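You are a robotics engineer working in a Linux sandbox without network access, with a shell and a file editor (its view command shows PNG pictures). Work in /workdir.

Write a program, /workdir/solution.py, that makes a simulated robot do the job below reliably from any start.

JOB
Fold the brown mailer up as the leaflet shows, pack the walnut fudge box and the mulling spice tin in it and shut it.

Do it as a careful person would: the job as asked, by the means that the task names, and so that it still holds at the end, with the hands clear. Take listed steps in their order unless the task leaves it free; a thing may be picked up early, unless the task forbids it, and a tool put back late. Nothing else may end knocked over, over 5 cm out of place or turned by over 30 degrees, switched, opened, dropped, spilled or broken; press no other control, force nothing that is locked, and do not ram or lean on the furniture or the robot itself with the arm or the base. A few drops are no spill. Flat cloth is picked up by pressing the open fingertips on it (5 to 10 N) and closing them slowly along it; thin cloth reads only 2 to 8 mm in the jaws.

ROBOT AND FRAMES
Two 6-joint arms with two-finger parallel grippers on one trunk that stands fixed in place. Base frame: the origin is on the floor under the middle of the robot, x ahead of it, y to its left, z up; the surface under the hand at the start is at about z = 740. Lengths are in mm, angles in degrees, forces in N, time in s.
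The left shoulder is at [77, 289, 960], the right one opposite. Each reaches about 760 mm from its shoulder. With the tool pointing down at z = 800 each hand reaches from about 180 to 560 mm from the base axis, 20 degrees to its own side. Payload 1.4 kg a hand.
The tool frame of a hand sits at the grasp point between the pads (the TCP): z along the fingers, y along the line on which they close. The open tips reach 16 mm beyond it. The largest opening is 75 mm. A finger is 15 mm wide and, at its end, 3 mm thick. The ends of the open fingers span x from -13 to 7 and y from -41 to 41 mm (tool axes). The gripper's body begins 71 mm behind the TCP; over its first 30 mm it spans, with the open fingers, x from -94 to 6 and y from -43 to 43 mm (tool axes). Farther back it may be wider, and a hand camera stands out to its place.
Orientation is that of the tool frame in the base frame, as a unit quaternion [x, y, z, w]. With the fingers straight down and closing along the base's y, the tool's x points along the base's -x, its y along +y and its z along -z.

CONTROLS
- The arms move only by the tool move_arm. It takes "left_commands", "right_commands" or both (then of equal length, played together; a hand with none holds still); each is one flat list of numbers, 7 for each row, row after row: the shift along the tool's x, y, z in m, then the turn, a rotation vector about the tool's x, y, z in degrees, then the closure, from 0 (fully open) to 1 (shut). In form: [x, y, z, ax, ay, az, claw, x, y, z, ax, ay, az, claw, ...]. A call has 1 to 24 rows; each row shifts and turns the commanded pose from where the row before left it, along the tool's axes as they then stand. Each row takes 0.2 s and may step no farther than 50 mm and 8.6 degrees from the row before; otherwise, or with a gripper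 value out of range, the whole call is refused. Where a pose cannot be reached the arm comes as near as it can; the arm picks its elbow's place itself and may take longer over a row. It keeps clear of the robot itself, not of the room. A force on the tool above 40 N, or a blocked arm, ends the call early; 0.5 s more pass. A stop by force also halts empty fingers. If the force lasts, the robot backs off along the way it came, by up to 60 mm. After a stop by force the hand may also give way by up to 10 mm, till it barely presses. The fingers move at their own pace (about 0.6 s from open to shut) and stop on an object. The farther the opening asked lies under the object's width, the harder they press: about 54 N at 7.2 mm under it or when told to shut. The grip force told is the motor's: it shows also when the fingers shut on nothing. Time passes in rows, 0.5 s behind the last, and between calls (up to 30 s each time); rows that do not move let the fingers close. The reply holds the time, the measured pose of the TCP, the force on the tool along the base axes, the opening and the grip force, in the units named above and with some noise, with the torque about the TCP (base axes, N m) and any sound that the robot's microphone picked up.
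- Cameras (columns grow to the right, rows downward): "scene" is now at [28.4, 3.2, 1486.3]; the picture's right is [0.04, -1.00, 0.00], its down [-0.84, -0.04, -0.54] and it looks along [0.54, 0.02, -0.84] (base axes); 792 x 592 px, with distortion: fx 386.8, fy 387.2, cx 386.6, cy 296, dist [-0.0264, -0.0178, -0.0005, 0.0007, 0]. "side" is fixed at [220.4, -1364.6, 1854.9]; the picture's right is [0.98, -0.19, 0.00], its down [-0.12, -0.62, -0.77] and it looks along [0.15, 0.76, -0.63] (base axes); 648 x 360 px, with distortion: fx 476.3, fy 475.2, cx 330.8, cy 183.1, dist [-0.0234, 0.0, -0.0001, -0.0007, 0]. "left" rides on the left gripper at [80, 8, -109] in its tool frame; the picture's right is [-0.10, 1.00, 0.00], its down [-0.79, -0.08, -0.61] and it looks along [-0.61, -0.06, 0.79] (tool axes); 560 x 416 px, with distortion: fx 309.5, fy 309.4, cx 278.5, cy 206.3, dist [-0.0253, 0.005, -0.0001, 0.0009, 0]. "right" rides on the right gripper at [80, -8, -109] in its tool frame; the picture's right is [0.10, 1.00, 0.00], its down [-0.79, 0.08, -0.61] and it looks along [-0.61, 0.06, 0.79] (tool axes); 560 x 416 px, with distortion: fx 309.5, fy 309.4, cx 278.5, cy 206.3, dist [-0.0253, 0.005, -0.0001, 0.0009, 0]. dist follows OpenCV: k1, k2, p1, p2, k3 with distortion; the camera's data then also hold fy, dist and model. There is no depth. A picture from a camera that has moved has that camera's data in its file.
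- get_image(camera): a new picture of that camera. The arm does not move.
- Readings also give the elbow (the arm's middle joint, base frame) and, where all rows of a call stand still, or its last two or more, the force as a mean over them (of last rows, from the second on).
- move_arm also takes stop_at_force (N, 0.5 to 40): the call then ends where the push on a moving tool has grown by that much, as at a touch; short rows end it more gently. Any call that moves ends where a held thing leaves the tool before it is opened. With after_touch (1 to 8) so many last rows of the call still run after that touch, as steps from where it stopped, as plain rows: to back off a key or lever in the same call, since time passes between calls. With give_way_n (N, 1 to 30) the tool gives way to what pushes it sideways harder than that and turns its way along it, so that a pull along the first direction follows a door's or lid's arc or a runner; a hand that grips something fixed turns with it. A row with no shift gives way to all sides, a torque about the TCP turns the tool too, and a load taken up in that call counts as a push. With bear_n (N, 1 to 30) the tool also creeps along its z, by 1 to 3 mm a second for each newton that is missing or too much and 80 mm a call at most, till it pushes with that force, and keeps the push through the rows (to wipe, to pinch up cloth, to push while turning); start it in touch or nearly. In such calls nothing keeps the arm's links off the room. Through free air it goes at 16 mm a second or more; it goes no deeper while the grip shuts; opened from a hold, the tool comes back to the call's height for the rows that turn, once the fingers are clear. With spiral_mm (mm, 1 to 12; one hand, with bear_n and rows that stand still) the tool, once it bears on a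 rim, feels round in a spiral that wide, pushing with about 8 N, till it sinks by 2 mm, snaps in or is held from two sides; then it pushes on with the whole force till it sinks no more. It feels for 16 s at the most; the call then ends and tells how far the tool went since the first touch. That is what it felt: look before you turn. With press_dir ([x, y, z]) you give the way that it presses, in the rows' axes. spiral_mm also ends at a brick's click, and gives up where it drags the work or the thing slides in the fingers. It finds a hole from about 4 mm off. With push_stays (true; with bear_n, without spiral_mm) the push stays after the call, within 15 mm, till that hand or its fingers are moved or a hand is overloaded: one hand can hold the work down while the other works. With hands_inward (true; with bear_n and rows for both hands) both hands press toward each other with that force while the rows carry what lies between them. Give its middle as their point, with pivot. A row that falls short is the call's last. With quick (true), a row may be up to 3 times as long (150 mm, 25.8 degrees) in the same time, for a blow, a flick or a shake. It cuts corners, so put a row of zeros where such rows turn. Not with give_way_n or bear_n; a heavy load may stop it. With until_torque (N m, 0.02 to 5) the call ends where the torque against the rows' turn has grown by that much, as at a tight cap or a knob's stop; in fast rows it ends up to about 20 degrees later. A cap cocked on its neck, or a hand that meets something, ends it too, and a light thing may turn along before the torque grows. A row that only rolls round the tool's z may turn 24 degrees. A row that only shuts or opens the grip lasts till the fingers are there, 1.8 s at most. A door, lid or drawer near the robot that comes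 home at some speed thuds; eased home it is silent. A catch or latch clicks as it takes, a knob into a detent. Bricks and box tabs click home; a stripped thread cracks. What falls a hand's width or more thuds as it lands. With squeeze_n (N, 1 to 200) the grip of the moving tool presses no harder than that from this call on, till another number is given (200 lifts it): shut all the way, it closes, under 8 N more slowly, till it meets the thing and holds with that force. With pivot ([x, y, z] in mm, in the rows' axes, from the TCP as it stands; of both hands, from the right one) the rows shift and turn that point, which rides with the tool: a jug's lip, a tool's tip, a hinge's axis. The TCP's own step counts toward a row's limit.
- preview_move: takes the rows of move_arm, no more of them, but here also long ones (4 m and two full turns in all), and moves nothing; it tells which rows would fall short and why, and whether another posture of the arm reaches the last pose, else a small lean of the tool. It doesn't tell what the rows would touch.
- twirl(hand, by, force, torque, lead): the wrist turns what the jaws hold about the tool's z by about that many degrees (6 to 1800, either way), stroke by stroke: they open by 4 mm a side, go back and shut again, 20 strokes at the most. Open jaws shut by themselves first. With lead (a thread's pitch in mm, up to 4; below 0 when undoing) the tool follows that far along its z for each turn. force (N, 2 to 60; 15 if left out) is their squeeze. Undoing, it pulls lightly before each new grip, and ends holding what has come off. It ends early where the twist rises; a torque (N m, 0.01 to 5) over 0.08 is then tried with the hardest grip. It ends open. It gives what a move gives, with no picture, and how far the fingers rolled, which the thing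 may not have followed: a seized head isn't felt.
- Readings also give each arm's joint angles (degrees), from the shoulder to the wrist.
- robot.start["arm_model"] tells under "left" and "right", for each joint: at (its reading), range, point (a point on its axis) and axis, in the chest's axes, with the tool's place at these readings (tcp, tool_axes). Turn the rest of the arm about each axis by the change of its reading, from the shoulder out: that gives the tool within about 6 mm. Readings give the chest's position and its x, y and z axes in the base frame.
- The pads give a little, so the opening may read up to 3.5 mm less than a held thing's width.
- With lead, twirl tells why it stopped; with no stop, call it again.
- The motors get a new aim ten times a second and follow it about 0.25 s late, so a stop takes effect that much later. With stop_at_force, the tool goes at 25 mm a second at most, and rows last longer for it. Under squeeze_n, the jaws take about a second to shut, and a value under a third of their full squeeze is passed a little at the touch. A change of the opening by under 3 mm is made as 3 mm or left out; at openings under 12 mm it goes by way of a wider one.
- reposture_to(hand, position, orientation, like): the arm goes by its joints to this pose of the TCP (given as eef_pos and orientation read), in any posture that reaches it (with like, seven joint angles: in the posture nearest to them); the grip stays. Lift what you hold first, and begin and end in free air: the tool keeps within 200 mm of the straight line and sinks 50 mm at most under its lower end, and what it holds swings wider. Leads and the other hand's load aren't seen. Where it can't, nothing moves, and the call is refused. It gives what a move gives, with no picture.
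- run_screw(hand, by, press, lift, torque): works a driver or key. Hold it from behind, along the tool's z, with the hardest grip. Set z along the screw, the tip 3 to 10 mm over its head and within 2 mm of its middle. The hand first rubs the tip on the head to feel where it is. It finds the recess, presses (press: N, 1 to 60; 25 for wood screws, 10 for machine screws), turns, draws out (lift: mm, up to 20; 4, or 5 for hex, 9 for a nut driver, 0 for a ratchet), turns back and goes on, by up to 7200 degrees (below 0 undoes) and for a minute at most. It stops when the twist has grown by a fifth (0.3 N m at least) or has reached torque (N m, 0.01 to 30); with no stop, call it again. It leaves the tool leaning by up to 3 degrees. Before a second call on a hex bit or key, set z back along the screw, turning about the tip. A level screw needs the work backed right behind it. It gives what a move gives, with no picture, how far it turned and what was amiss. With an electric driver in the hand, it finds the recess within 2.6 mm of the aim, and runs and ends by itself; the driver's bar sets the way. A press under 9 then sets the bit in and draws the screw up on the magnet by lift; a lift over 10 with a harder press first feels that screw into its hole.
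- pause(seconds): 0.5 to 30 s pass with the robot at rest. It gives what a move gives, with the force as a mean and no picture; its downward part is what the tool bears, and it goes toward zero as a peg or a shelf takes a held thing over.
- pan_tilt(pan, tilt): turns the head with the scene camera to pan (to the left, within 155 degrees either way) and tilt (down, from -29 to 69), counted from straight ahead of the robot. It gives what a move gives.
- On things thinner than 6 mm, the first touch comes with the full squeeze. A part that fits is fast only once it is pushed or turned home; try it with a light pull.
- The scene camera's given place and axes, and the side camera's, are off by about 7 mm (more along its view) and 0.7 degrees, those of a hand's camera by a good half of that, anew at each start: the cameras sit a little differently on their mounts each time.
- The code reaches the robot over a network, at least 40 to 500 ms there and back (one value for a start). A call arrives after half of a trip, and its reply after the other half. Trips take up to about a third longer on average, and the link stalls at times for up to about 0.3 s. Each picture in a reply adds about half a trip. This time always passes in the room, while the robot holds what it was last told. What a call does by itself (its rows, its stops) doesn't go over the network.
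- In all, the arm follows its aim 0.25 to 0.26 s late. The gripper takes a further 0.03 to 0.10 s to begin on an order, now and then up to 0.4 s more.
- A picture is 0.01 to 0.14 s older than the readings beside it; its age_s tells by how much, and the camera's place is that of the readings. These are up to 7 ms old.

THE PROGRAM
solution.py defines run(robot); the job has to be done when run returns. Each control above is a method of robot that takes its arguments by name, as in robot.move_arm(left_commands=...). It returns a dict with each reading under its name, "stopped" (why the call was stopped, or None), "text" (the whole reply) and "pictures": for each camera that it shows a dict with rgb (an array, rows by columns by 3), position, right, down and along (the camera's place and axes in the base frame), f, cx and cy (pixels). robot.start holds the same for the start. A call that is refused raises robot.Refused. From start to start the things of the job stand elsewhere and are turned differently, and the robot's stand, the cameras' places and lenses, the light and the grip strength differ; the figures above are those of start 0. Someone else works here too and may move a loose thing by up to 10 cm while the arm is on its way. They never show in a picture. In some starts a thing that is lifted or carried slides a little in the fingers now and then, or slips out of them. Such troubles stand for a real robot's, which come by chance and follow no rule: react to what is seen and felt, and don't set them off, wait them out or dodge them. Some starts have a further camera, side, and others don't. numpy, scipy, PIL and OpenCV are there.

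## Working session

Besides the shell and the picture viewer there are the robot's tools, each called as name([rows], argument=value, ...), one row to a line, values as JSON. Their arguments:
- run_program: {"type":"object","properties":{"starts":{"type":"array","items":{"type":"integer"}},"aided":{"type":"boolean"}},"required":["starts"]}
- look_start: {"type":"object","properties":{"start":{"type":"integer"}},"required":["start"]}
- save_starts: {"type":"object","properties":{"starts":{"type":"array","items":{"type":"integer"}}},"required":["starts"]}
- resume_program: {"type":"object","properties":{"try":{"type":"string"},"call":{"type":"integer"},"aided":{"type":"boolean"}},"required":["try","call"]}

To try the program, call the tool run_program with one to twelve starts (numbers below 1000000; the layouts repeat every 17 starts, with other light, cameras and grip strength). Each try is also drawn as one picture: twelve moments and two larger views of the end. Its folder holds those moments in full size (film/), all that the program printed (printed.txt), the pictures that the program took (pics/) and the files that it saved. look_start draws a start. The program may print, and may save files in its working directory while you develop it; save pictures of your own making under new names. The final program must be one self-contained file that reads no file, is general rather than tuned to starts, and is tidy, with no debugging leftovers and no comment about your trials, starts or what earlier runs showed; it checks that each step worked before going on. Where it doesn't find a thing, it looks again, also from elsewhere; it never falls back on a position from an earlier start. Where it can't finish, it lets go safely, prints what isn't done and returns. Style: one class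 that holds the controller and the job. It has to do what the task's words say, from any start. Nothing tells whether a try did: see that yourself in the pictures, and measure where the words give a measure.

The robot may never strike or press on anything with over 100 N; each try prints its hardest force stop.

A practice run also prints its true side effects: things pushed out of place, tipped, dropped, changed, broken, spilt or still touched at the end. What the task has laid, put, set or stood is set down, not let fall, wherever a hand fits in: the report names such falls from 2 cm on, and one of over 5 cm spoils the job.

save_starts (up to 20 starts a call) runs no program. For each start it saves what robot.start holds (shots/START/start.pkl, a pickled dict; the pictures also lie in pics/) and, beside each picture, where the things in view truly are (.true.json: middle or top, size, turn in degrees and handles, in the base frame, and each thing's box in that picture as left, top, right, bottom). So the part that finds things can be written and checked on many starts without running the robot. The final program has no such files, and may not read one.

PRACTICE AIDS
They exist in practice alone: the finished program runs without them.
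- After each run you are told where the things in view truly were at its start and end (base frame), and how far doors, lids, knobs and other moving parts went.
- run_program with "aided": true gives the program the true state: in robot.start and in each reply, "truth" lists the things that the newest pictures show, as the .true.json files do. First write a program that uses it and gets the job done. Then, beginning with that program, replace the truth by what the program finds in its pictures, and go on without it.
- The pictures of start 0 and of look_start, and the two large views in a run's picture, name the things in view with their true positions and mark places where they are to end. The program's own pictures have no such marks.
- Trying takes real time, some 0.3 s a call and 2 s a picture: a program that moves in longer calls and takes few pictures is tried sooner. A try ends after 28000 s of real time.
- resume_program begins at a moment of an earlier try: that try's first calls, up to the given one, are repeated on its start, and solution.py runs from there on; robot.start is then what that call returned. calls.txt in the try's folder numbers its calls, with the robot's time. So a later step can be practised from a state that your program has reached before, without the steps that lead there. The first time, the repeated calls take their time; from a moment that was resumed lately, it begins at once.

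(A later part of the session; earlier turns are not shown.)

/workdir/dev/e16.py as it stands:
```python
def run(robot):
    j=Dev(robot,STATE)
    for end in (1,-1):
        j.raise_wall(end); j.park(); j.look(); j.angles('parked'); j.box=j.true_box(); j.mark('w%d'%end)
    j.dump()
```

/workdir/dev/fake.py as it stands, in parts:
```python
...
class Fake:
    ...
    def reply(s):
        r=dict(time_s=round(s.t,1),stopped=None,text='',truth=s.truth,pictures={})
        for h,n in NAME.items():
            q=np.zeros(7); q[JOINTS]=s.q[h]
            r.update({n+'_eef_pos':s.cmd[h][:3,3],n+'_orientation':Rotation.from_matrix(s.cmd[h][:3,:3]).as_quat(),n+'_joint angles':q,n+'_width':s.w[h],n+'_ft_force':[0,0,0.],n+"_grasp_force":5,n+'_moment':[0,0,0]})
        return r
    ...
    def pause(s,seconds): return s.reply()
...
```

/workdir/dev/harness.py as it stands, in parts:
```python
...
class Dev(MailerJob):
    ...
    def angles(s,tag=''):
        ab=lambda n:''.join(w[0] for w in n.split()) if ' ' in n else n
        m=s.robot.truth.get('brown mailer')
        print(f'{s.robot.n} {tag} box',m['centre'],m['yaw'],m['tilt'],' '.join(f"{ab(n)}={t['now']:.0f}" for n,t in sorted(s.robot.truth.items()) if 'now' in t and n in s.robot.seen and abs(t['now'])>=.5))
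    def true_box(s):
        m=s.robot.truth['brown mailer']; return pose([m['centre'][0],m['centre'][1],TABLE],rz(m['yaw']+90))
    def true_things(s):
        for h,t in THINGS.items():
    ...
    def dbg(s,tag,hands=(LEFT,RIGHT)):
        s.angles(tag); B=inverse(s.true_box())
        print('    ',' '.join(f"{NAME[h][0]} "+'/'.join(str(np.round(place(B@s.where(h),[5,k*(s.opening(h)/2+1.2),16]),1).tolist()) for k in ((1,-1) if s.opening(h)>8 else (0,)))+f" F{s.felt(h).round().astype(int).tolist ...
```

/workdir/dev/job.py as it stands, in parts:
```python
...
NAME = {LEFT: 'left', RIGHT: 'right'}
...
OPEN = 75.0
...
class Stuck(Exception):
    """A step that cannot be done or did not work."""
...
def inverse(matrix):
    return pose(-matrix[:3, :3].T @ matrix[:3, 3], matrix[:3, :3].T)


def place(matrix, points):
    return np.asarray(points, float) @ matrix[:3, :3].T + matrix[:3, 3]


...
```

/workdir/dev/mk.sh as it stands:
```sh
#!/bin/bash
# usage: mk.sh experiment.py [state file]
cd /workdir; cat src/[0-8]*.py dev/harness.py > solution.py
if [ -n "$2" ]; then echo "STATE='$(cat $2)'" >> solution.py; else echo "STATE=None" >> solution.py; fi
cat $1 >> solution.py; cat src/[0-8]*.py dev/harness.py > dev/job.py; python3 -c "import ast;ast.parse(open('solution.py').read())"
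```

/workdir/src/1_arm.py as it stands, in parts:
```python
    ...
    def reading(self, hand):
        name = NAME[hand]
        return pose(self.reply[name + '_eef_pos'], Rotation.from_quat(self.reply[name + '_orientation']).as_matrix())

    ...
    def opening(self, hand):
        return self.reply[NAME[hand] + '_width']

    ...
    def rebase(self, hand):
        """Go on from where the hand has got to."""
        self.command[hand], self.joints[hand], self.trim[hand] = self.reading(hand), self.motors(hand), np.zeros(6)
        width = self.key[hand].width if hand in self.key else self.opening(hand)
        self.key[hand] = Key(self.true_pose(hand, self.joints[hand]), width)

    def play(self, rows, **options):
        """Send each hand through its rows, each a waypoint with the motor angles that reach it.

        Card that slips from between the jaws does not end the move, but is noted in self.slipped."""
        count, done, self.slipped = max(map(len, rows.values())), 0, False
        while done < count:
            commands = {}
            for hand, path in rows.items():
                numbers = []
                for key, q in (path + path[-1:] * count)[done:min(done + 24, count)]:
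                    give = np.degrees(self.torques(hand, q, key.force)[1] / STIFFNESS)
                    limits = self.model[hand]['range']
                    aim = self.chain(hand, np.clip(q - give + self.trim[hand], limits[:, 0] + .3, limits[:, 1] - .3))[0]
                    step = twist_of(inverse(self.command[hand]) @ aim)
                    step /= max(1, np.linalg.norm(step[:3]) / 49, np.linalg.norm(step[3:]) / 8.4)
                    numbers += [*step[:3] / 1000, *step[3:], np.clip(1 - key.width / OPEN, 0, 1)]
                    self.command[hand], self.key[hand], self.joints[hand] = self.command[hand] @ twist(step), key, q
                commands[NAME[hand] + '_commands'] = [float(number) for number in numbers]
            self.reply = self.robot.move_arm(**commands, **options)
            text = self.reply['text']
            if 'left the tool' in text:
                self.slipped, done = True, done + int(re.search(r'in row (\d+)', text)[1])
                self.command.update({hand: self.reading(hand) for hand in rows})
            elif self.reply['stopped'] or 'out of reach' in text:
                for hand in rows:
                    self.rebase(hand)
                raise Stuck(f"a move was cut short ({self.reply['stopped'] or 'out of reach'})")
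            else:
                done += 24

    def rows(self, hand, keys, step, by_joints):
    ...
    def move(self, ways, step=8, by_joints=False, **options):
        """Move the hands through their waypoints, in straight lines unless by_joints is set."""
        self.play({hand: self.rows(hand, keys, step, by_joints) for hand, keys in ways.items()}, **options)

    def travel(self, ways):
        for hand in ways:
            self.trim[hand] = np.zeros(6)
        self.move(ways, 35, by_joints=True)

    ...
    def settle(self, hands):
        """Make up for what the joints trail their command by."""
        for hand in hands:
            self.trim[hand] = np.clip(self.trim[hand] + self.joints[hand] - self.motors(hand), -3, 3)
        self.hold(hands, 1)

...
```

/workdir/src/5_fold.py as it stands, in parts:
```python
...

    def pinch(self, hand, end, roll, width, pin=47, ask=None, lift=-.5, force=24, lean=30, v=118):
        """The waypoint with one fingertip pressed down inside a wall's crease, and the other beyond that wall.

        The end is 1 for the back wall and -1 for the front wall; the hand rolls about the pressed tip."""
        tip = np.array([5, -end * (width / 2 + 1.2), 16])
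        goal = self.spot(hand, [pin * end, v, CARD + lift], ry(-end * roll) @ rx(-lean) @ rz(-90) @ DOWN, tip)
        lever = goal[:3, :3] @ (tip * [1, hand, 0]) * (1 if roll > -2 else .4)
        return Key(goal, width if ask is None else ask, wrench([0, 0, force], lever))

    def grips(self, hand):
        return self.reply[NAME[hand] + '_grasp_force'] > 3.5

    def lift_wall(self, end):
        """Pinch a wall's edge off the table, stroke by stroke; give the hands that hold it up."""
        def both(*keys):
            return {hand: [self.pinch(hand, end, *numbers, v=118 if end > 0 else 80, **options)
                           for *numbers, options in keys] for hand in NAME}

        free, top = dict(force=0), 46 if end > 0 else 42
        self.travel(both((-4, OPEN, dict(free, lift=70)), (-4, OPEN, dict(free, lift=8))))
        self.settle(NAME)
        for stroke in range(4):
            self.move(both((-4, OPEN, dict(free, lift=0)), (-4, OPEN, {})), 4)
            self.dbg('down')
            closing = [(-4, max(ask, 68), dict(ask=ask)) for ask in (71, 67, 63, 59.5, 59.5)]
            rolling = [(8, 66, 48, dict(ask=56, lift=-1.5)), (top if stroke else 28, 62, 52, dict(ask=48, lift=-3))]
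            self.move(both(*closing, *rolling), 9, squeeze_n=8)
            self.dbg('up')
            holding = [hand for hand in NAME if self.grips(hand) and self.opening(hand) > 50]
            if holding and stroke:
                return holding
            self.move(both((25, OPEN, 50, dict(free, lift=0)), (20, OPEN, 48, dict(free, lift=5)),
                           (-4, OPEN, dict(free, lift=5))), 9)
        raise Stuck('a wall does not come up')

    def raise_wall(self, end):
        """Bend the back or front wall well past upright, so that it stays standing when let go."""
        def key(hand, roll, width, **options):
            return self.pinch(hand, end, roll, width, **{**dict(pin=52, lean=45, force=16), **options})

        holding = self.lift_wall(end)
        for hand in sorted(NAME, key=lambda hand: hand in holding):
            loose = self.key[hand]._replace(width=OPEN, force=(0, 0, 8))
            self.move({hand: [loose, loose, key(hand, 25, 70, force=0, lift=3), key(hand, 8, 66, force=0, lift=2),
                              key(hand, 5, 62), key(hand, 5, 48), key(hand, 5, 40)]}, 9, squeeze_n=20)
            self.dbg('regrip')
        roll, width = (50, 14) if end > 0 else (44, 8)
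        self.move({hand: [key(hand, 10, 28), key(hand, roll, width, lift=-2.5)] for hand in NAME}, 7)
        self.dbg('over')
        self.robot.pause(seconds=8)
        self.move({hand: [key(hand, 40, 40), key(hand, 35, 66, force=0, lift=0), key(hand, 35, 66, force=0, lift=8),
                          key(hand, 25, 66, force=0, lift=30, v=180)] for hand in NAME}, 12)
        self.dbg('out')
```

resume_program(try="026_start9", call=92, aided=true)

```text
start 9: the program ran to its end; ended at 289 s after 30 calls; force stops 0; side effects: none; picture: runs/031_start9/film.png
truly, at the start (base frame, mm): brown mailer middle [405.0, -68.0, 741.0], turned -94.0 degrees; walnut fudge box middle [436.0, 265.0, 750.0], turned -119.0 degrees; brown mailer inside top [409.0, -68.0, 743.0], turned -94.0 degrees; mulling spice tin middle [462.0, -382.0, 749.0], turned -77.0 degrees; brown mailer right outer wall middle [396.0, -198.0, 741.0], turned to -0.0 degrees (shut 90.0, open 0.0); brown mailer right front ear middle [307.0, -183.0, 741.0], turned to -0.0 degrees (shut 90.0, open 0.0); brown mailer right wall top middle [393.0, -233.0, 741.0], turned to 0.0 degrees (shut 90.0, open 0.0); brown mailer right inner wall middle [391.0, -267.0, 741.0], turned to 0.0 degrees (shut 90.0, open 0.0); brown mailer front wall middle [315.0, -62.0, 741.0], turned to 0.0 degrees (shut 90.0, open 0.0); brown mailer right back ear middle [485.0, -195.0, 741.0], turned to 0.0 degrees (shut 90.0, open 0.0); brown mailer back wall middle [495.0, -74.0, 741.0], turned to -0.0 degrees (shut 90.0, open 0.0); brown mailer right lid wing middle [577.0, -191.0, 741.0], turned to 0.0 degrees (shut 90.0, open 0.0); brown mailer left front ear middle [324.0, 59.0, 741.0],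 turned to -0.0 degrees (shut 90.0, open 0.0); brown mailer left outer wall middle [414.0, 61.0, 741.0], turned to -0.0 degrees (shut 90.0, open 0.0); brown mailer lid middle [584.0, -81.0, 741.0], turned to -0.0 degrees (shut 90.0, open 0.0); brown mailer left back ear middle [502.0, 47.0, 741.0], turned to 0.0 degrees (shut 90.0, open 0.0)
truly, at the end (base frame, mm): brown mailer middle [391.0, -26.0, 742.0], turned -96.0 degrees; walnut fudge box middle [363.0, 387.0, 750.0], turned -180.0 degrees; brown mailer inside top [395.0, -27.0, 743.0], turned -96.0 degrees; mulling spice tin middle [361.0, -391.0, 749.0], turned 0.0 degrees; brown mailer right inner wall middle [372.0, -225.0, 742.0], turned to 0.5 degrees (shut 90.0, open 0.0); brown mailer right wall top middle [375.0, -191.0, 742.0], turned to 0.8 degrees (shut 90.0, open 0.0); brown mailer right front ear middle [314.0, -141.0, 771.0], turned to 1.4 degrees (shut 90.0, open 0.0); brown mailer left inner wall middle [410.0, 172.0, 742.0], turned to 0.1 degrees (shut 90.0, open 0.0); brown mailer right outer wall middle [378.0, -156.0, 741.0], turned to -0.0 degrees (shut 90.0, open 0.0); brown mailer right back ear middle [453.0, -154.0, 768.0], turned to 1.3 degrees (shut 90.0, open 0.0); brown mailer right lid wing middle [503.0, -148.0, 844.0], turned to -8.3 degrees (shut 90.0, open 0.0); brown mailer left front ear middle [336.0, 101.0, 771.0], turned to -1.4 degrees (shut 90.0, open 0.0); brown mailer left wall top middle [407.0, 138.0, 742.0], turned to 0.7 degrees (shut 90.0, open 0.0); brown mailer left outer wall middle [404.0, 103.0, 742.0], turned to 0.0 degrees (shut 90.0, open 0.0); brown mailer left back ear middle [476.0, 87.0, 768.0], turned to 0.9 degrees (shut 90.0, open 0.0); brown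 mailer left lid wing middle [526.0, 71.0, 843.0], turned to -10.7 degrees (shut 90.0, open 0.0)
truly, parts that move: brown mailer right outer wall turns from 90 (shut) to 0 (open) degrees: -0 at the start, -1.3 to -0 on the way, -0 at the end; brown mailer right front ear turns from 90 (shut) to 0 (open) degrees: -0 at the start, -0 to 1.4 on the way, 1.4 at the end; brown mailer right wall top turns from 90 (shut) to 0 (open) degrees: 0 at the start, 0 to 0.9 on the way, 0.8 at the end; brown mailer right inner wall turns from 90 (shut) to 0 (open) degrees: 0 at the start, 0 to 0.5 on the way, 0.5 at the end; brown mailer front wall turns from 90 (shut) to 0 (open) degrees: 0 at the start, 0 to 130 on the way, 76 at the end; brown mailer right back ear turns from 90 (shut) to 0 (open) degrees: 0 at the start, -2.3 to 7.7 on the way, 1.3 at the end; brown mailer back wall turns from 90 (shut) to 0 (open) degrees: -0 at the start, -0 to 127.1 on the way, 59.4 at the end; brown mailer right lid wing turns from 90 (shut) to 0 (open) degrees: 0 at the start, -20.3 to 0 on the way, -8.3 at the end
 held thing left the tool; the commanded pose is now the measured one
102 over box [392.0, -29.0, 744.0] -95.0 1 bw=126 lbe=-3 llw=-23 lwt=1 rbe=-2 riw=0 rlw=-20 row=-1 rwt=1
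     l [71.6,114.5,25.7]/[61.9,114.3,12.8] F[0,-1,2] w14 g2 r [59.0,-113.4,14.0]/[68.6,-113.6,26.6] F[1,1,3] w13 g3
104 out box [391.0, -27.0, 741.0] -96.0 0 lbe=1 llw=-10 lwt=1 rbe=1 riw=0 rlw=-8 rwt=1
     l [109.3,183.2,49.2]/[46.6,182.6,23.0] F[-2,0,1] w66 g0 r [50.2,-184.3,22.5]/[113.5,-183.8,48.6] F[0,-1,-2] w66 g0
106 parked box [391.0, -27.0, 741.0] -96.0 0 lbe=1 llw=-10 lwt=1 rbe=1 riw=0 rlw=-8 rwt=1
== w1: call 107 t=232.6 cpu=1
110 down box [391.0, -27.0, 741.0] -96.0 0 bw=63 fw=1 lbe=1 lwt=1 rbe=1 riw=0 rwt=1
     l [-51.5,81.6,2.1]/[-127.7,79.8,-1.5] F[5,1,26] w74 g0 r [-127.3,-81.0,-2.3]/[-50.7,-82.6,1.4] F[5,-4,28] w74 g0
111 up box [390.0, -27.0, 741.0] -96.0 0 bw=63 fw=34 lbe=1 lwt=1 rbe=1 riw=0 rwt=1
     l [-58.1,83.3,0.1]/[-115.0,82.5,32.9] F[1,1,29] w63 g7 r [-114.9,-82.5,32.5]/[-58.7,-83.5,-0.2] F[3,-4,29] w63 g7
113 down box [394.0, -27.0, 741.0] -95.0 0 bw=63 fw=11 lbe=1 lwt=1 rbe=1 riw=0 rwt=1
     l [-53.8,83.2,1.3]/[-130.4,82.4,-2.1] F[5,0,26] w74 g0 r [-131.8,-78.6,-2.0]/[-55.3,-81.6,1.3] F[4,-5,30] w74 g0
114 up box [392.0, -26.0, 742.0] -95.0 0 bw=59 fw=59 lbe=1 lwt=1 rbe=1 riw=0 rwt=1
     l [-60.2,82.8,2.3]/[-103.4,82.9,44.3] F[5,2,27] w58 g6 r [-105.0,-81.5,44.1]/[-61.3,-83.1,2.1] F[4,-2,28] w58 g6
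115 regrip box [391.0, -26.0, 742.0] -95.0 0 bw=59 fw=59 lbe=1 lwt=1 rbe=1 riw=0 rwt=1
     l [-48.9,114.0,3.6]/[-94.0,115.4,6.9] F[1,0,16] w43 g0 r [-104.1,-81.2,44.1]/[-60.5,-82.9,2.1] F[4,-2,28] w58 g6
116 regrip box [391.0, -26.0, 742.0] -95.0 0 bw=59 fw=53 lbe=1 lfe=10 lwt=1 rbe=1 riw=0 rwt=1
     l [-52.7,114.1,3.6]/[-94.9,115.4,7.0] F[-2,0,18] w40 g1 r [-98.0,-114.0,6.6]/[-43.9,-113.8,3.4] F[0,0,15] w52 g0
  [117] stopped in row 9 (left hand): the held thing left the tool; the commanded pose is now the measured one
117 over box [388.0, -26.0, 743.0] -95.0 1 bw=59 fw=130 lbe=1 lfe=-4 lwt=1 rbe=1 riw=0 rwt=1
     l [-59.4,113.8,12.6] F[-2,0,2] w8 g2 r [-60.3,-108.1,17.2]/[-52.8,-108.2,9.4] F[2,1,1] w8 g0
119 out box [391.0, -26.0, 742.0] -96.0 0 fw=76 lbe=1 lfe=-1 llw=-11 lwt=1 rbe=1 rfe=1 riw=0 rwt=1
     l [-43.7,180.9,25.3]/[-107.5,181.8,49.6] F[0,-1,0] w66 g0 r [-107.9,-184.2,51.1]/[-44.1,-183.5,26.4] F[1,1,0] w66 g0
121 parked box [391.0, -26.0, 742.0] -96.0 0 lbe=1 lfe=-1 llw=-11 lwt=1 rbe=1 rfe=1 riw=0 rlw=-8 rwt=1
== w-1: call 122 t=288.6 cpu=1
```

```bash
cd /workdir; head -20 runs/031_start9/printed.txt | cut -c1-200; sed -n 92,123p runs/031_start9/calls.txt | cut -c1-110
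```

```text
95 down box [394.0, -29.0, 742.0] -95.0 0 
     l [124.0,119.6,-2.4]/[47.7,121.3,2.0] F[-5,2,28] w74 g0 r [47.8,-121.0,1.8]/[124.2,-119.6,-2.3] F[-4,-1,29] w74 g0
96 up box [397.0, -29.0, 742.0] -95.0 0 bw=1 rbe=1
     l [98.2,117.3,24.5]/[54.6,117.5,1.3] F[-2,2,24] w47 g0 r [50.8,-119.3,1.5]/[94.7,-119.5,24.1] F[-3,-2,24] w47 g0
98 down box [397.0, -29.0, 742.0] -95.0 0 bw=1 lid=-1 rbe=1
     l [122.0,119.1,-2.3]/[45.7,120.5,2.1] F[-4,2,26] w74 g0 r [44.8,-121.6,2.0]/[120.9,-120.1,-2.0] F[-4,-2,28] w74 g0
99 up box [392.0, -28.0, 742.0] -96.0 0 bw=45 lbe=9 lid=-1 rbe=5
     l [97.9,116.3,47.0]/[59.0,116.2,4.5] F[7,-4,15] w55 g6 r [59.8,-117.8,4.7]/[98.9,-117.0,46.4] F[5,2,16] w55 g10
100 regrip box [392.0, -28.0, 742.0] -96.0 0 bw=45 lbe=8 llw=-1 lid=-2 rbe=5
     l [106.1,116.9,9.2]/[58.9,115.9,3.5] F[6,0,14] w45 g15 r [59.4,-118.0,4.3]/[98.6,-117.6,46.0] F[3,3,15] w55 g8
101 regrip box [393.0, -28.0, 742.0] -96.0 0 bw=45 lbe=8 llw=-1 lid=-2 rbe=8 rlw=-1
     l [104.0,117.2,8.4]/[57.8,115.7,3.2] F[1,1,14] w44 g14 r [57.6,-115.7,3.5]/[105.5,-115.3,8.6] F[3,-1,14] w46 g1
  [102] stopped in row 11 (left hand): the held thing left the tool; the commanded pose is now the measured one
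102 over box [392.0, -29.0, 744.0] -95.0 1 bw=126 lbe=-3 llw=-23 lwt=1 rbe=-2 riw=0 rlw=-20 row=-1 rwt=1
     l [71.6,114.5,25.7]/[61.9,114.3,12.8] F[0,-1,2] w14 g2 r [59.0,-113.4,14.0]/[68.6,-113.6,26.6] F[1,1,3] w13 g3
104 out box [391.0, -27.0, 741.0] -96.0 0 lbe=1 llw=-10 lwt=1 rbe=1 riw=0 rlw=-8 rwt=1
     l [109.3,183.2,49.2]/[46.6,182.6,23.0] F[-2,0,1] w66 g0 r [50.2,-184.3,22.5]/[113.5,-183.8,48.6] F[0,-1,-2] w66 g0
106 parked box [391.0, -27.0, 741.0] -96.0 0 lbe=1 llw=-10 lwt=1 rbe=1 riw=0 rlw=-8 rwt=1
== w1: call 107 t=232.6 cpu=1
110 down box [391.0, -27.0, 741.0] -96.0 0 bw=63 fw=1 lbe=1 lwt=1 rbe=1 riw=0 rwt=1
92 176.2 s move_arm
93 180.8 s move_arm
94 181.7 s move_arm
95 183.5 s move_arm
96 191.5 s move_arm
97 193.7 s move_arm
98 195.5 s move_arm
99 204.0 s move_arm
100 208.2 s move_arm
101 212.1 s move_arm
102 215.6 s move_arm
103 224.2 s pause
104 227.1 s move_arm
105 231.5 s move_arm
106 231.7 s get_image
107 232.6 s move_arm
108 237.5 s move_arm
109 238.3 s move_arm
110 240.0 s move_arm
111 248.2 s move_arm
112 250.5 s move_arm
113 252.1 s move_arm
114 261.0 s move_arm
115 265.1 s move_arm
116 268.7 s move_arm
117 271.9 s move_arm
118 280.6 s pause
119 283.4 s move_arm
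120 287.5 s move_arm
121 287.7 s get_image
122 288.6 s move_arm
```

View /workdir/runs/031_start9/film.png

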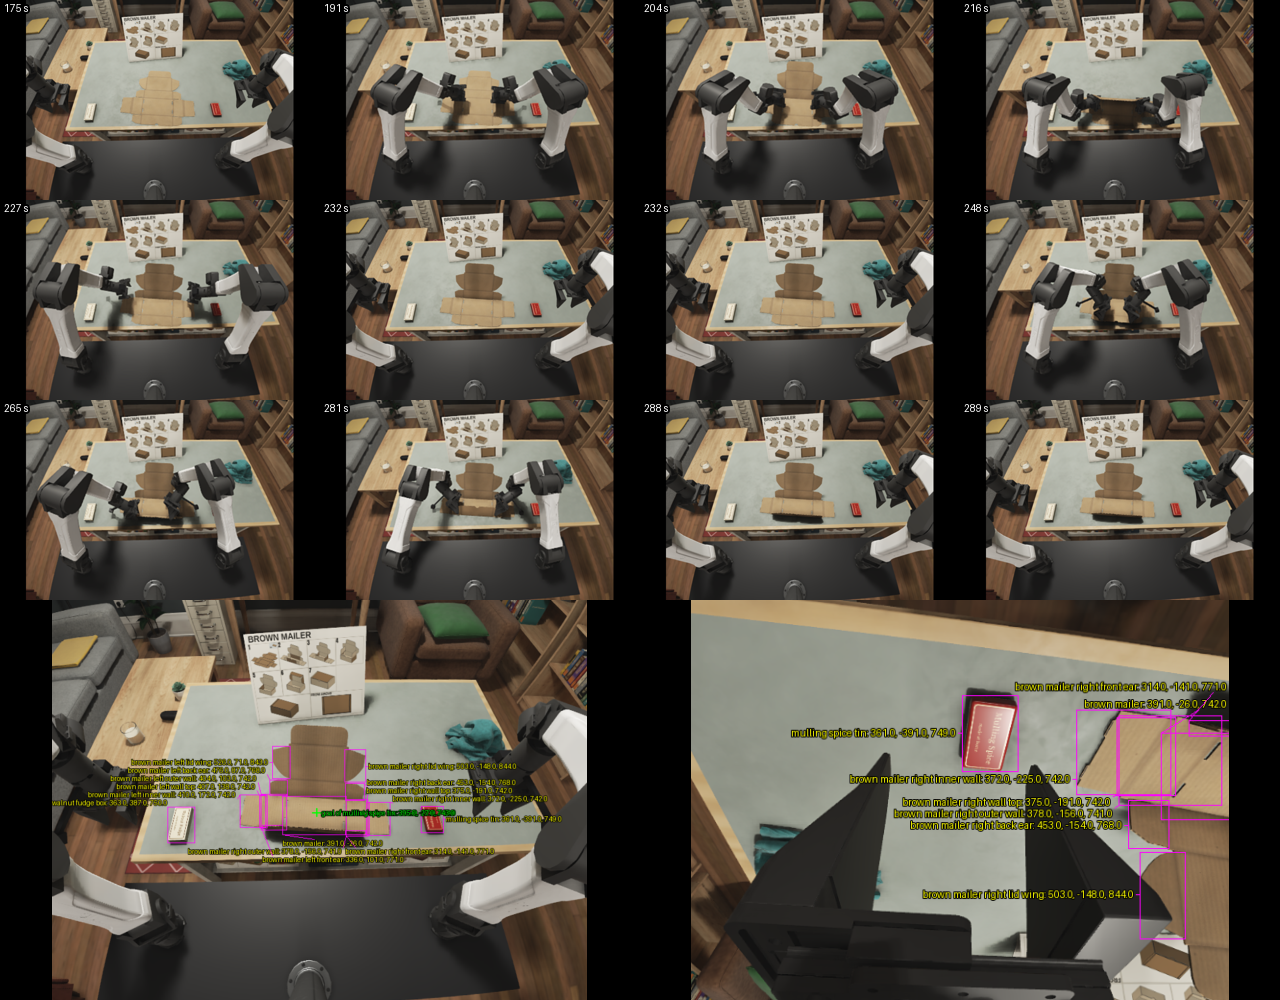

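```bash
cd /workdir; python3 - <<'E'
s=open('src/1_arm.py').read()
s=s.replace("self.slipped, done = True, done + int(re.search(r'in row (\\d+)', text)[1])","self.slipped, done = True, min(done + int(re.search(r'in row (\\d+)', text)[1]), count - 1)")
# a large step after a slip is cut into several rows
open('src/1_arm.py','w').write(s)
s=open('src/5_fold.py').read()
s=s.replace("closing = [(-4, max(ask, 68), dict(ask=ask)) for ask in (71, 67, 63, 59.5, 59.5)]","closing = [(-5 + k / 2, max(ask, 68), dict(ask=ask)) for k, ask in enumerate((71, 67, 63, 59.5))]")
s=s.replace("key(hand, 8, 66, force=0, lift=2),\n                              key(hand, 5, 62), key(hand, 5, 48), key(hand, 5, 40)]}, 9, squeeze_n=20)","key(hand, 5, 66, force=0, lift=2),\n                              key(hand, 2, 62), key(hand, 1, 50), key(hand, 0, 40)]}, 9, squeeze_n=20)")
s=s.replace("(50, 14) if end > 0 else (44, 8)","(49, 11) if end > 0 else (45, 8)")
s=s.replace("""[key(hand, 40, 40), key(hand, 35, 66, force=0, lift=0), key(hand, 35, 66, force=0, lift=8),
                          key(hand, 25, 66, force=0, lift=30, v=180)] for hand in NAME}, 12)""","""[key(hand, 42, 40), key(hand, 40, 66, force=0, lift=0), key(hand, 40, 66, force=0, lift=6)] for hand in NAME}, 12)
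        self.dbg('loose')
        self.move({hand: key(hand, 40, 66, force=0, lift=20, v=190) for hand in NAME}, 20)""")
s=s.replace("self.robot.pause(seconds=8)","self.robot.pause(seconds=9); self.dbg('dwell')")
open('src/5_fold.py','w').write(s)
s=open('dev/harness.py').read()
s=s.replace("""        m=s.robot.truth.get('brown mailer')
""","""        m=s.robot.truth.get('brown mailer')
        if 'back wall' not in s.robot.seen:
            w=[place(inverse(s.true_box()),s.robot.truth[n]['centre']) for n in ('left back ear','right back ear','left lid wing','right lid wing') if n in s.robot.seen]
            tag+=' (bw~%s)'%[round(np.degrees(np.arctan2(p[2]-1.5,p[0]-59))) for p in w]
""")
open('dev/harness.py','w').write(s)
E
grep -n "step /= max" src/1_arm.py; sed -i 's/for end in (1,-1)/for end in (-1,1)/' dev/e16.py; dev/mk.sh dev/e16.py runs/026_start9/state_std.txt;  python3 dev/fake.py 9 | cut -c1-200 | tail -1
```

```text
122:                    step /= max(1, np.linalg.norm(step[:3]) / 49, np.linalg.norm(step[3:]) / 8.4)
== w1: call 124 t=73.2 cpu=1
```

```bash
cd /workdir; python3 - <<'E'
s=open('src/1_arm.py').read()
s=s.replace("self.slipped, done = True, min(done + int(re.search(r'in row (\\d+)', text)[1]), count - 1)","self.slipped, done = True, done + int(re.search(r'in row (\\d+)', text)[1])\n                count = max(count, done + 3)")
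open('src/1_arm.py','w').write(s)
E
dev/mk.sh dev/e16.py runs/026_start9/state_std.txt;  python3 dev/fake.py 9 | cut -c1-200 | tail -1
```

```text
== w1: call 124 t=73.2 cpu=1
```

resume_program(try="026_start9", call=92, aided=true)

```text
start 9: the program crashed; ended at 243 s after 24 calls; force stops 1, the hardest at 43 N; side effects: gift box right side is still touched; gift box left side is still touched; picture: runs/032_start9/film.png
truly, at the start (base frame, mm): brown mailer middle [405.0, -68.0, 741.0], turned -94.0 degrees; walnut fudge box middle [436.0, 265.0, 750.0], turned -119.0 degrees; brown mailer inside top [409.0, -68.0, 743.0], turned -94.0 degrees; mulling spice tin middle [462.0, -382.0, 749.0], turned -77.0 degrees; brown mailer right outer wall middle [396.0, -198.0, 741.0], turned to -0.0 degrees (shut 90.0, open 0.0); brown mailer right front ear middle [307.0, -183.0, 741.0], turned to -0.0 degrees (shut 90.0, open 0.0); brown mailer right wall top middle [393.0, -233.0, 741.0], turned to 0.0 degrees (shut 90.0, open 0.0); brown mailer right inner wall middle [391.0, -267.0, 741.0], turned to 0.0 degrees (shut 90.0, open 0.0); brown mailer front wall middle [315.0, -62.0, 741.0], turned to 0.0 degrees (shut 90.0, open 0.0); brown mailer right back ear middle [485.0, -195.0, 741.0], turned to 0.0 degrees (shut 90.0, open 0.0); brown mailer back wall middle [495.0, -74.0, 741.0], turned to -0.0 degrees (shut 90.0, open 0.0); brown mailer right lid wing middle [577.0, -191.0, 741.0], turned to 0.0 degrees (shut 90.0, open 0.0); brown mailer left front ear middle [324.0, 59.0, 741.0], turned to -0.0 degrees (shut 90.0, open 0.0); brown mailer left outer wall middle [414.0, 61.0, 741.0], turned to -0.0 degrees (shut 90.0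, open 0.0); brown mailer lid middle [584.0, -81.0, 741.0], turned to -0.0 degrees (shut 90.0, open 0.0); brown mailer left back ear middle [502.0, 47.0, 741.0], turned to 0.0 degrees (shut 90.0, open 0.0)
truly, at the end (base frame, mm): brown mailer middle [402.0, -33.0, 742.0], turned -96.0 degrees; walnut fudge box middle [363.0, 387.0, 750.0], turned -180.0 degrees; brown mailer inside top [405.0, -34.0, 743.0], turned -96.0 degrees; mulling spice tin middle [361.0, -391.0, 749.0], turned 0.0 degrees; brown mailer left back ear middle [502.0, 78.0, 746.0], turned to -0.4 degrees (shut 90.0, open 0.0); brown mailer right back ear middle [478.0, -163.0, 746.0], turned to -0.5 degrees (shut 90.0, open 0.0); brown mailer left outer wall middle [415.0, 96.0, 741.0], turned to -0.0 degrees (shut 90.0, open 0.0); brown mailer right outer wall middle [388.0, -163.0, 742.0], turned to -0.0 degrees (shut 90.0, open 0.0); brown mailer left wall top middle [418.0, 131.0, 742.0], turned to 0.8 degrees (shut 90.0, open 0.0); brown mailer right wall top middle [385.0, -197.0, 742.0], turned to 1.0 degrees (shut 90.0, open 0.0); brown mailer right lid wing middle [568.0, -161.0, 760.0], turned to 0.2 degrees (shut 90.0, open 0.0); brown mailer left inner wall middle [422.0, 165.0, 742.0], turned to 0.5 degrees (shut 90.0, open 0.0); brown mailer left lid wing middle [591.0, 58.0, 760.0], turned to 0.0 degrees (shut 90.0, open 0.0); brown mailer right inner wall middle [381.0, -231.0, 742.0], turned to 0.3 degrees (shut 90.0, open 0.0); brown mailer back wall middle [491.0, -42.0, 747.0], turned to 9.4 degrees (shut 90.0, open 0.0); brown mailer left front ear middle [347.0, 94.0, 771.0], turned to -1.0 degrees (shut 90.0, open 0.0)
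truly, parts that move: brown mailer right outer wall turns from 90 (shut) to 0 (open) degrees: -0 at the start, -0.5 to 0.2 on the way, -0 at the end; brown mailer right front ear turns from 90 (shut) to 0 (open) degrees: -0 at the start, -5.4 to 3.1 on the way, 1.4 at the end; brown mailer right wall top turns from 90 (shut) to 0 (open) degrees: 0 at the start, 0 to 1.3 on the way, 1 at the end; brown mailer right inner wall turns from 90 (shut) to 0 (open) degrees: 0 at the start, 0 to 0.4 on the way, 0.3 at the end; brown mailer front wall turns from 90 (shut) to 0 (open) degrees: 0 at the start, 0 to 131 on the way, 76.2 at the end; brown mailer right back ear turns from 90 (shut) to 0 (open) degrees: 0 at the start, -0.5 to 11.4 on the way, -0.5 at the end; brown mailer back wall turns from 90 (shut) to 0 (open) degrees: -0 at the start, -0 to 28.4 on the way, 9.4 at the end; brown mailer right lid wing turns from 90 (shut) to 0 (open) degrees: 0 at the start, 0 to 0.2 on the way, 0.2 at the end
=-1 liw=0 lwt=1 rfe=1 rwt=1
     l [-51.0,118.6,5.6]/[-104.1,119.0,49.3] F[0,0,-1] w66 g0 r [-105.3,-117.0,49.2]/[-52.8,-116.7,5.5] F[1,0,0] w66 g0
106 out box [393.0, -30.0, 742.0] -95.0 0 fw=76 lfe=-1 liw=0 lwt=1 rfe=1 rwt=1
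     l [-46.6,191.1,19.0]/[-100.4,191.7,62.0] F[1,0,0] w66 g0 r [-102.5,-188.7,59.7]/[-48.9,-188.6,17.4] F[1,1,-2] w66 g0
108 parked (bw~[1, 0]) box [393.0, -30.0, 742.0] -95.0 0 fw=76 lfe=-1 liw=0 lwt=1 rfe=1 rwt=1
== w-1: call 109 t=225.3 cpu=1
112 down box [393.0, -30.0, 742.0] -95.0 0 liw=0 lwt=1 rfe=1 rwt=1
     l [123.1,117.9,-3.3]/[46.6,119.2,2.2] F[-5,4,28] w74 g0 r [48.7,-118.8,2.7]/[125.3,-116.8,-1.6] F[-6,0,27] w74 g0
113 up box [395.0, -30.0, 742.0] -95.0 0 bw=28 lbe=6 liw=0 lwt=1 rbe=11 rfe=1 rwt=1
     l [108.5,116.9,25.4]/[56.2,116.8,-2.5] F[-3,3,29] w57 g7 r [53.8,-117.5,-1.7]/[107.9,-117.0,28.1] F[-5,-3,32] w59 g6
115 down box [393.0, -30.0, 744.0] -95.0 2 bw=6 lbe=0 liw=0 lwt=1 rfe=1 rwt=1
     l [124.1,118.2,-2.3]/[47.4,119.6,2.8] F[-4,1,26] w74 g0 r [48.7,-120.0,2.5]/[124.9,-118.0,-1.4] F[-5,-1,27] w74 g0
  [116] stops so far: 1, the hardest at 43 N | stopped in row 12 (right hand): the force on the tool passed its limit at 43 N (the readings are from after the stop); the commanded pose is now the measured one
Traceback (most recent call last):
  File "solution.py", line 715, in run
    j.raise_wall(end); j.park(); j.look(); j.angles('parked'); j.box=j.true_box(); j.mark('w%d'%end)
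    ~~~~~~~~~~~~^^^^^
  File "solution.py", line 647, in raise_wall
    holding = self.lift_wall(end)
  File "solution.py", line 633, in lift_wall
    self.move(both(*closing, *rolling), 9, squeeze_n=8)
    ~~~~~~~~~^^^^^^^^^^^^^^^^^^^^^^^^^^^^^^^^^^^^^^^^^^
  File "solution.py", line 340, in move
    self.play({hand: self.rows(hand, keys, step, by_joints) for hand, keys in ways.items()}, **options)
    ~~~~~~~~~^^^^^^^^^^^^^^^^^^^^^^^^^^^^^^^^^^^^^^^^^^^^^^^^^^^^^^^^^^^^^^^^^^^^^^^^^^^^^^^^^^^^^^^^^^
  File "solution.py", line 308, in play
    raise Stuck(f"a move was cut short ({self.reply['stopped'] or 'out of reach'})")
<run_path>.Stuck: a move was cut short (stopped in row 12 (right hand): the force on the tool passed its limit at 43 N (the readings are from after the stop); the commanded pose is now the measured one)
```

```bash
cd /workdir; f=$(ls -d runs/* | tail -1); head -22 $f/printed.txt | cut -c1-170
```

```text
95 down box [394.0, -29.0, 742.0] -95.0 0 
     l [-51.7,80.8,1.0]/[-128.2,79.1,-1.9] F[5,0,26] w74 g0 r [-127.9,-81.0,-2.3]/[-51.4,-82.2,1.1] F[4,-3,30] w74 g0
96 up box [392.0, -29.0, 741.0] -95.0 0 fw=33
     l [-55.7,81.3,2.3]/[-112.8,81.0,35.0] F[0,2,26] w63 g7 r [-113.5,-81.1,34.5]/[-56.6,-81.9,2.3] F[1,-1,26] w63 g7
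98 down box [392.0, -29.0, 742.0] -95.0 0 fw=9
     l [-47.6,80.1,2.5]/[-124.2,78.8,-0.8] F[6,0,26] w74 g0 r [-126.7,-81.3,-2.5]/[-50.5,-83.0,0.8] F[5,-3,30] w74 g0
99 up box [394.0, -29.0, 742.0] -95.0 0 fw=55 low=0
     l [-59.0,81.4,3.7]/[-102.7,81.0,45.4] F[0,1,20] w58 g6 r [-103.6,-82.0,45.8]/[-59.9,-82.6,4.1] F[0,-1,21] w58 g6
100 regrip box [394.0, -29.0, 742.0] -95.0 0 fw=55
     l [-54.0,112.4,4.2]/[-96.7,113.1,4.2] F[1,-1,15] w40 g0 r [-103.6,-82.0,45.8]/[-59.9,-82.6,4.1] F[0,-2,20] w58 g6
101 regrip box [394.0, -29.0, 742.0] -95.0 0 fw=48 lfe=6 rfe=3
     l [-55.0,112.4,3.9]/[-97.3,113.2,4.0] F[0,0,16] w40 g2 r [-98.9,-115.1,3.6]/[-52.4,-114.6,3.8] F[0,0,10] w44 g0
  [102] stopped in row 11 (right hand): the held thing left the tool; the commanded pose is now the measured one
103 over box [393.0, -29.0, 742.0] -95.0 0 fw=131 lfe=-6 liw=0 lwt=1 rfe=-4 rwt=1
     l [-57.8,115.7,6.1] F[-4,-4,14] w8 g0 r [-58.2,-115.7,6.1] F[0,1,15] w6 g0
104 dwell box [393.0, -29.0, 742.0] -95.0 0 fw=131 lfe=-6 liw=0 lwt=1 rfe=-4 rwt=1
     l [-57.8,115.7,6.1] F[-4,-4,14] w8 g0 r [-58.2,-115.7,6.1] F[0,1,15] w6 g0
105 loose box [393.0, -29.0, 742.0] -95.0 0 fw=76 lfe=-1 liw=0 lwt=1 rfe=1 rwt=1
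     l [-51.0,118.6,5.6]/[-104.1,119.0,49.3] F[0,0,-1] w66 g0 r [-105.3,-117.0,49.2]/[-52.8,-116.7,5.5] F[1,0,0] w66 g0
106 out box [393.0, -30.0, 742.0] -95.0 0 fw=76 lfe=-1 liw=0 lwt=1 rfe=1 rwt=1
     l [-46.6,191.1,19.0]/[-100.4,191.7,62.0] F[1,0,0] w66 g0 r [-102.5,-188.7,59.7]/[-48.9,-188.6,17.4] F[1,1,-2] w66 g0
108 parked (bw~[1, 0]) box [393.0, -30.0, 742.0] -95.0 0 fw=76 lfe=-1 liw=0 lwt=1 rfe=1 rwt=1
```

```bash
cd /workdir; sed -i 's/lift=-.5, force=24, lean=30/lift=-.5, force=21, lean=30/; s/dict(ask=56, lift=-1.5)/dict(ask=56)/; s/dict(ask=48, lift=-3)/dict(ask=48, lift=-1.5)/' src/5_fold.py; sed -i 's/for end in (-1,1)/for end in (1,)/' dev/e16.py; dev/mk.sh dev/e16.py runs/032_start9/state_w-1.txt;  python3 dev/fake.py 9 | cut -c1-200 | tail -1
```

```text
== w1: call 125 t=37.2 cpu=1
```

resume_program(try="032_start9", call=109, aided=true)

```text
start 9: the program ran to its end; ended at 275 s after 17 calls; force stops 0; side effects: none; picture: runs/033_start9/film.png
truly, at the start (base frame, mm): brown mailer middle [405.0, -68.0, 741.0], turned -94.0 degrees; walnut fudge box middle [436.0, 265.0, 750.0], turned -119.0 degrees; brown mailer inside top [409.0, -68.0, 743.0], turned -94.0 degrees; mulling spice tin middle [462.0, -382.0, 749.0], turned -77.0 degrees; brown mailer right outer wall middle [396.0, -198.0, 741.0], turned to -0.0 degrees (shut 90.0, open 0.0); brown mailer right front ear middle [307.0, -183.0, 741.0], turned to -0.0 degrees (shut 90.0, open 0.0); brown mailer right wall top middle [393.0, -233.0, 741.0], turned to 0.0 degrees (shut 90.0, open 0.0); brown mailer right inner wall middle [391.0, -267.0, 741.0], turned to 0.0 degrees (shut 90.0, open 0.0); brown mailer front wall middle [315.0, -62.0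, 741.0], turned to 0.0 degrees (shut 90.0, open 0.0); brown mailer right back ear middle [485.0, -195.0, 741.0], turned to 0.0 degrees (shut 90.0, open 0.0); brown mailer back wall middle [495.0, -74.0, 741.0], turned to -0.0 degrees (shut 90.0, open 0.0); brown mailer right lid wing middle [577.0, -191.0, 741.0], turned to 0.0 degrees (shut 90.0, open 0.0); brown mailer left front ear middle [324.0, 59.0, 741.0], turned to -0.0 degrees (shut 90.0, open 0.0); brown mailer left outer wall middle [414.0, 61.0, 741.0], turned to -0.0 degrees (shut 90.0, open 0.0); brown mailer lid middle [584.0, -81.0, 741.0], turned to -0.0 degrees (shut 90.0, open 0.0); brown mailer left back ear middle [502.0, 47.0, 741.0], turned to 0.0 degrees (shut 90.0, open 0.0)
truly, at the end (base frame, mm): brown mailer middle [411.0, -29.0, 749.0], turned -93.0 degrees; walnut fudge box middle [363.0, 387.0, 750.0], turned -180.0 degrees; brown mailer inside top [415.0, -29.0, 750.0], turned -93.0 degrees; mulling spice tin middle [361.0, -391.0, 749.0], turned 0.0 degrees; brown mailer right inner wall middle [400.0, -228.0, 750.0], turned to 0.2 degrees (shut 90.0, open 0.0); brown mailer right wall top middle [402.0, -193.0, 749.0], turned to 0.7 degrees (shut 90.0, open 0.0); brown mailer right front ear middle [343.0, -147.0, 787.0], turned to 1.3 degrees (shut 90.0, open 0.0); brown mailer right outer wall middle [404.0, -159.0, 749.0], turned to -0.0 degrees (shut 90.0, open 0.0); brown mailer left inner wall middle [421.0, 170.0, 750.0], turned to 0.5 degrees (shut 90.0, open 0.0); brown mailer left front ear middle [354.0, 96.0, 786.0], turned to -1.0 degrees (shut 90.0, open 0.0); brown mailer left wall top middle [419.0, 136.0, 749.0], turned to 1.0 degrees (shut 90.0, open 0.0);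 brown mailer right back ear middle [493.0, -154.0, 742.0], turned to 0.4 degrees (shut 90.0, open 0.0); brown mailer left outer wall middle [417.0, 101.0, 749.0], turned to -0.0 degrees (shut 90.0, open 0.0); brown mailer front wall middle [348.0, -25.0, 788.0], turned to 75.6 degrees (shut 90.0, open 0.0)
truly, parts that move: brown mailer right outer wall turns from 90 (shut) to 0 (open) degrees: -0 at the start, -0.5 to 2.2 on the way, -0 at the end; brown mailer right front ear turns from 90 (shut) to 0 (open) degrees: -0 at the start, -5.4 to 3.1 on the way, 1.3 at the end; brown mailer right wall top turns from 90 (shut) to 0 (open) degrees: 0 at the start, 0 to 1.3 on the way, 0.7 at the end; brown mailer right inner wall turns from 90 (shut) to 0 (open) degrees: 0 at the start, 0 to 0.4 on the way, 0.2 at the end; brown mailer front wall turns from 90 (shut) to 0 (open) degrees: 0 at the start, 0 to 131 on the way, 75.6 at the end; brown mailer right back ear turns from 90 (shut) to 0 (open) degrees: 0 at the start, 0 to 8.6 on the way, 0.4 at the end; brown mailer back wall turns from 90 (shut) to 0 (open) degrees: -0 at the start, -0 to 52.9 on the way, 7.2 at the end; brown mailer right lid wing turns from 90 (shut) to 0 (open) degrees: 0 at the start, 0 to 0.2 on the way, 0.2 at the end
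112 down box [393.0, -30.0, 742.0] -95.0 0 liw=0 lwt=1 rfe=1 rwt=1
     l [125.1,116.4,-1.0]/[48.3,117.5,3.9] F[-5,1,26] w74 g0 r [49.5,-119.1,3.6]/[126.0,-117.9,-0.9] F[-5,-1,27] w74 g0
113 up box [395.0, -30.0, 742.0] -95.0 0 bw=28 lbe=8 liw=0 lwt=1 rbe=9 rfe=1 rwt=1
     l [109.3,115.6,29.2]/[57.2,115.7,0.6] F[-2,3,26] w57 g6 r [56.9,-116.7,-0.3]/[109.3,-116.6,28.4] F[-4,-4,27] w57 g6
115 down box [394.0, -30.0, 746.0] -95.0 4 bw=6 liw=0 lwt=1 rfe=1 rwt=1
     l [123.9,117.7,-1.1]/[47.2,119.1,3.7] F[-4,2,25] w74 g0 r [48.1,-118.7,3.9]/[124.6,-117.1,-0.8] F[-4,-1,26] w74 g0
116 up box [395.0, -30.0, 742.0] -95.0 0 bw=53 lbe=6 liw=0 lwt=1 rbe=6 rfe=1 rwt=1
     l [97.9,115.2,43.0]/[58.5,115.0,0.5] F[-1,1,24] w56 g7 r [59.6,-115.3,0.8]/[98.8,-115.5,43.3] F[-7,-3,24] w55 g6
  [117] stopped in row 4 (right hand): the held thing left the tool; the commanded pose is now the measured one
118 regrip box [395.0, -31.0, 742.0] -95.0 0 liw=0 lwt=1 rbe=0 rfe=1 rwt=1
     l [91.6,108.9,2.5]/[48.0,110.2,3.0] F[0,0,17] w41 g0 r [67.5,-113.1,10.3]/[100.3,-114.0,48.2] F[-1,-2,3] w48 g0
119 regrip box [401.0, -33.0, 742.0] -92.0 1 bw=1 lfe=-1 liw=0 llw=1 lwt=1 rwt=1
     l [90.2,106.3,2.3]/[46.7,109.6,2.9] F[-1,1,17] w41 g0 r [80.6,-112.0,44.6]/[123.5,-114.4,55.7] F[3,0,-2] w42 g0
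120 over box [406.0, -35.0, 741.0] -92.0 0 bw=7 lfe=-1 liw=0 lwt=1 rfe=1 rwt=1
     l [41.2,102.3,12.3]/[32.5,102.9,2.8] F[-6,4,23] w10 g0 r [63.5,-106.1,11.2]/[71.3,-107.1,21.9] F[2,0,1] w11 g0
121 dwell box [406.0, -35.0, 741.0] -92.0 0 bw=7 lfe=-1 liw=0 lwt=1 rfe=1 rwt=1
     l [41.2,102.3,12.3]/[32.5,102.9,2.8] F[-6,4,23] w10 g0 r [63.5,-106.1,11.2]/[71.3,-107.1,21.9] F[2,0,1] w11 g0
122 loose box [410.0, -33.0, 741.0] -93.0 0 bw=7 lfe=-1 liw=0 llw=1 lwt=1 rwt=1
     l [87.5,108.2,47.1]/[33.8,110.7,5.3] F[0,0,0] w66 g0 r [73.4,-96.5,64.9]/[113.1,-102.0,120.5] F[2,0,-2] w66 g0
123 out (bw~[1, 1, 0, 0]) box [411.0, -29.0, 749.0] -93.0 7 lfe=-1 liw=0 llw=1 lwt=1 rfe=1 rwt=1
     l [88.5,183.2,54.6]/[33.5,184.9,14.1] F[-1,-1,0] w66 g0 r [69.6,-175.0,71.1]/[109.3,-181.2,126.7] F[1,0,-3] w66 g0
125 parked (bw~[1]) box [411.0, -29.0, 749.0] -93.0 7 fw=76 lfe=-1 liw=0 lwt=1 rfe=1 rwt=1
== w1: call 126 t=275.1 cpu=1
```

```bash
cd /workdir; f=$(ls -d runs/* | tail -1); head -10 $f/printed.txt | cut -c1-170
```

```text
112 down box [393.0, -30.0, 742.0] -95.0 0 liw=0 lwt=1 rfe=1 rwt=1
     l [125.1,116.4,-1.0]/[48.3,117.5,3.9] F[-5,1,26] w74 g0 r [49.5,-119.1,3.6]/[126.0,-117.9,-0.9] F[-5,-1,27] w74 g0
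113 up box [395.0, -30.0, 742.0] -95.0 0 bw=28 lbe=8 liw=0 lwt=1 rbe=9 rfe=1 rwt=1
     l [109.3,115.6,29.2]/[57.2,115.7,0.6] F[-2,3,26] w57 g6 r [56.9,-116.7,-0.3]/[109.3,-116.6,28.4] F[-4,-4,27] w57 g6
115 down box [394.0, -30.0, 746.0] -95.0 4 bw=6 liw=0 lwt=1 rfe=1 rwt=1
     l [123.9,117.7,-1.1]/[47.2,119.1,3.7] F[-4,2,25] w74 g0 r [48.1,-118.7,3.9]/[124.6,-117.1,-0.8] F[-4,-1,26] w74 g0
116 up box [395.0, -30.0, 742.0] -95.0 0 bw=53 lbe=6 liw=0 lwt=1 rbe=6 rfe=1 rwt=1
     l [97.9,115.2,43.0]/[58.5,115.0,0.5] F[-1,1,24] w56 g7 r [59.6,-115.3,0.8]/[98.8,-115.5,43.3] F[-7,-3,24] w55 g6
  [117] stopped in row 4 (right hand): the held thing left the tool; the commanded pose is now the measured one
118 regrip box [395.0, -31.0, 742.0] -95.0 0 liw=0 lwt=1 rbe=0 rfe=1 rwt=1
```

```bash
cd /workdir; python3 - <<'E'
s=open('src/1_arm.py').read()
old=s[s.index("            if 'left the tool' in text:"):s.index("            else:\n                done += 24")]
new='''            if 'left the tool' in text:
                self.slipped, done = True, done + int(re.search(r'in row (\\d+)', text)[1])
                count = max(count, done + 3)
                rows = {hand: rows.get(hand, [(self.key[hand], self.joints[hand])]) for hand in NAME}
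                self.command = {hand: self.reading(hand) for hand in NAME}
            elif self.reply['stopped'] or 'out of reach' in text:
                for hand in NAME if self.reply['stopped'] else rows:
                    self.rebase(hand)
                raise Stuck(f"a move was cut short ({self.reply['stopped'] or 'out of reach'})")
'''
open('src/1_arm.py','w').write(s.replace(old,new))
s=open('src/5_fold.py').read()
s=s[:s.index('    def lift_wall')].replace("(1 if roll > -2 else .4)","(1 if roll > -2 else .55)")+'''    def lift_wall(self, end):
        """Pinch a flat wall's edge off the table and roll it up, till both hands have held it all the way."""
        def both(*keys):
            return {hand: [self.pinch(hand, end, *numbers, v=118 if end > 0 else 80, **options)
                           for *numbers, options in keys] for hand in NAME}

        free = dict(force=0)
        self.travel(both((-3, OPEN, dict(free, lift=70)), (-3, OPEN, dict(free, lift=8))))
        self.settle(NAME)
        for _ in range(4):
            self.move(both((-3, OPEN, dict(free, lift=0)), (-4, OPEN, {})), 4)
            closing = [(-4 + k / 3, max(ask, 68), dict(ask=ask)) for k, ask in enumerate((71, 67, 63, 59.5))]
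            self.move(both(*closing, (8, 66, 48, dict(ask=56)), (44, 60, 54, dict(ask=48, lift=-1))), 9, squeeze_n=8)
            self.dbg('up')
            held = any(self.grips(hand) and self.opening(hand) > 50 for hand in NAME)
            self.move(both((40, OPEN, 52, dict(free, lift=0)), (32, OPEN, 50, dict(free, lift=5)),
                           (0, OPEN, dict(free, lift=5))), 9)
            if held:
                return
        raise Stuck('a wall does not come off the table')

    def raise_wall(self, end):
        """Bend the back or front wall well past upright by its ears, so that it stays standing when let go."""
        def key(hand, roll, width, **options):
            return self.pinch(hand, end, roll, width, **{**dict(pin=51, lean=45, force=16), **options})

        self.lift_wall(end)
        top, narrow = (49, 11) if end > 0 else (45, 8)
        for _ in range(4):
            self.move({hand: [key(hand, -1, 74, force=0, lift=4), key(hand, -1, 72, force=0, lift=0), key(hand, -1.9, 70),
                              *(key(hand, -1.9 + k / 2, 62, ask=ask) for k, ask in enumerate((60, 50, 40))),
                              key(hand, -.4, 55, ask=26)] for hand in NAME}, 9, squeeze_n=24)
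            self.dbg('close')
            width = {hand: self.opening(hand) for hand in NAME}
            self.move({hand: key(hand, top, narrow if width[hand] < 40 else width[hand], ask=narrow, pin=54, lift=-1.5)
                       for hand in NAME}, 8)
            self.dbg('over')
            done = max(map(self.opening, NAME)) < narrow + 7
            if done:
                self.robot.pause(seconds=9)
            self.move({hand: [key(hand, 42, max(40, self.opening(hand))), key(hand, 40, 70, force=0, lift=0),
                              key(hand, 38, 70, force=0, lift=6),
                              key(hand, 40, 70, force=0, lift=20, v=190) if done else key(hand, 0, 74, force=0, lift=5)]
                       for hand in NAME}, 14)
            self.dbg('out')
            if done:
                return
        raise Stuck('a wall does not stand up')
'''
open('src/5_fold.py','w').write(s)
E
dev/mk.sh dev/e16.py runs/032_start9/state_w-1.txt;  python3 dev/fake.py 9 | cut -c1-200 | tail -1
```

```text
== w1: call 121 t=27.2 cpu=1
```

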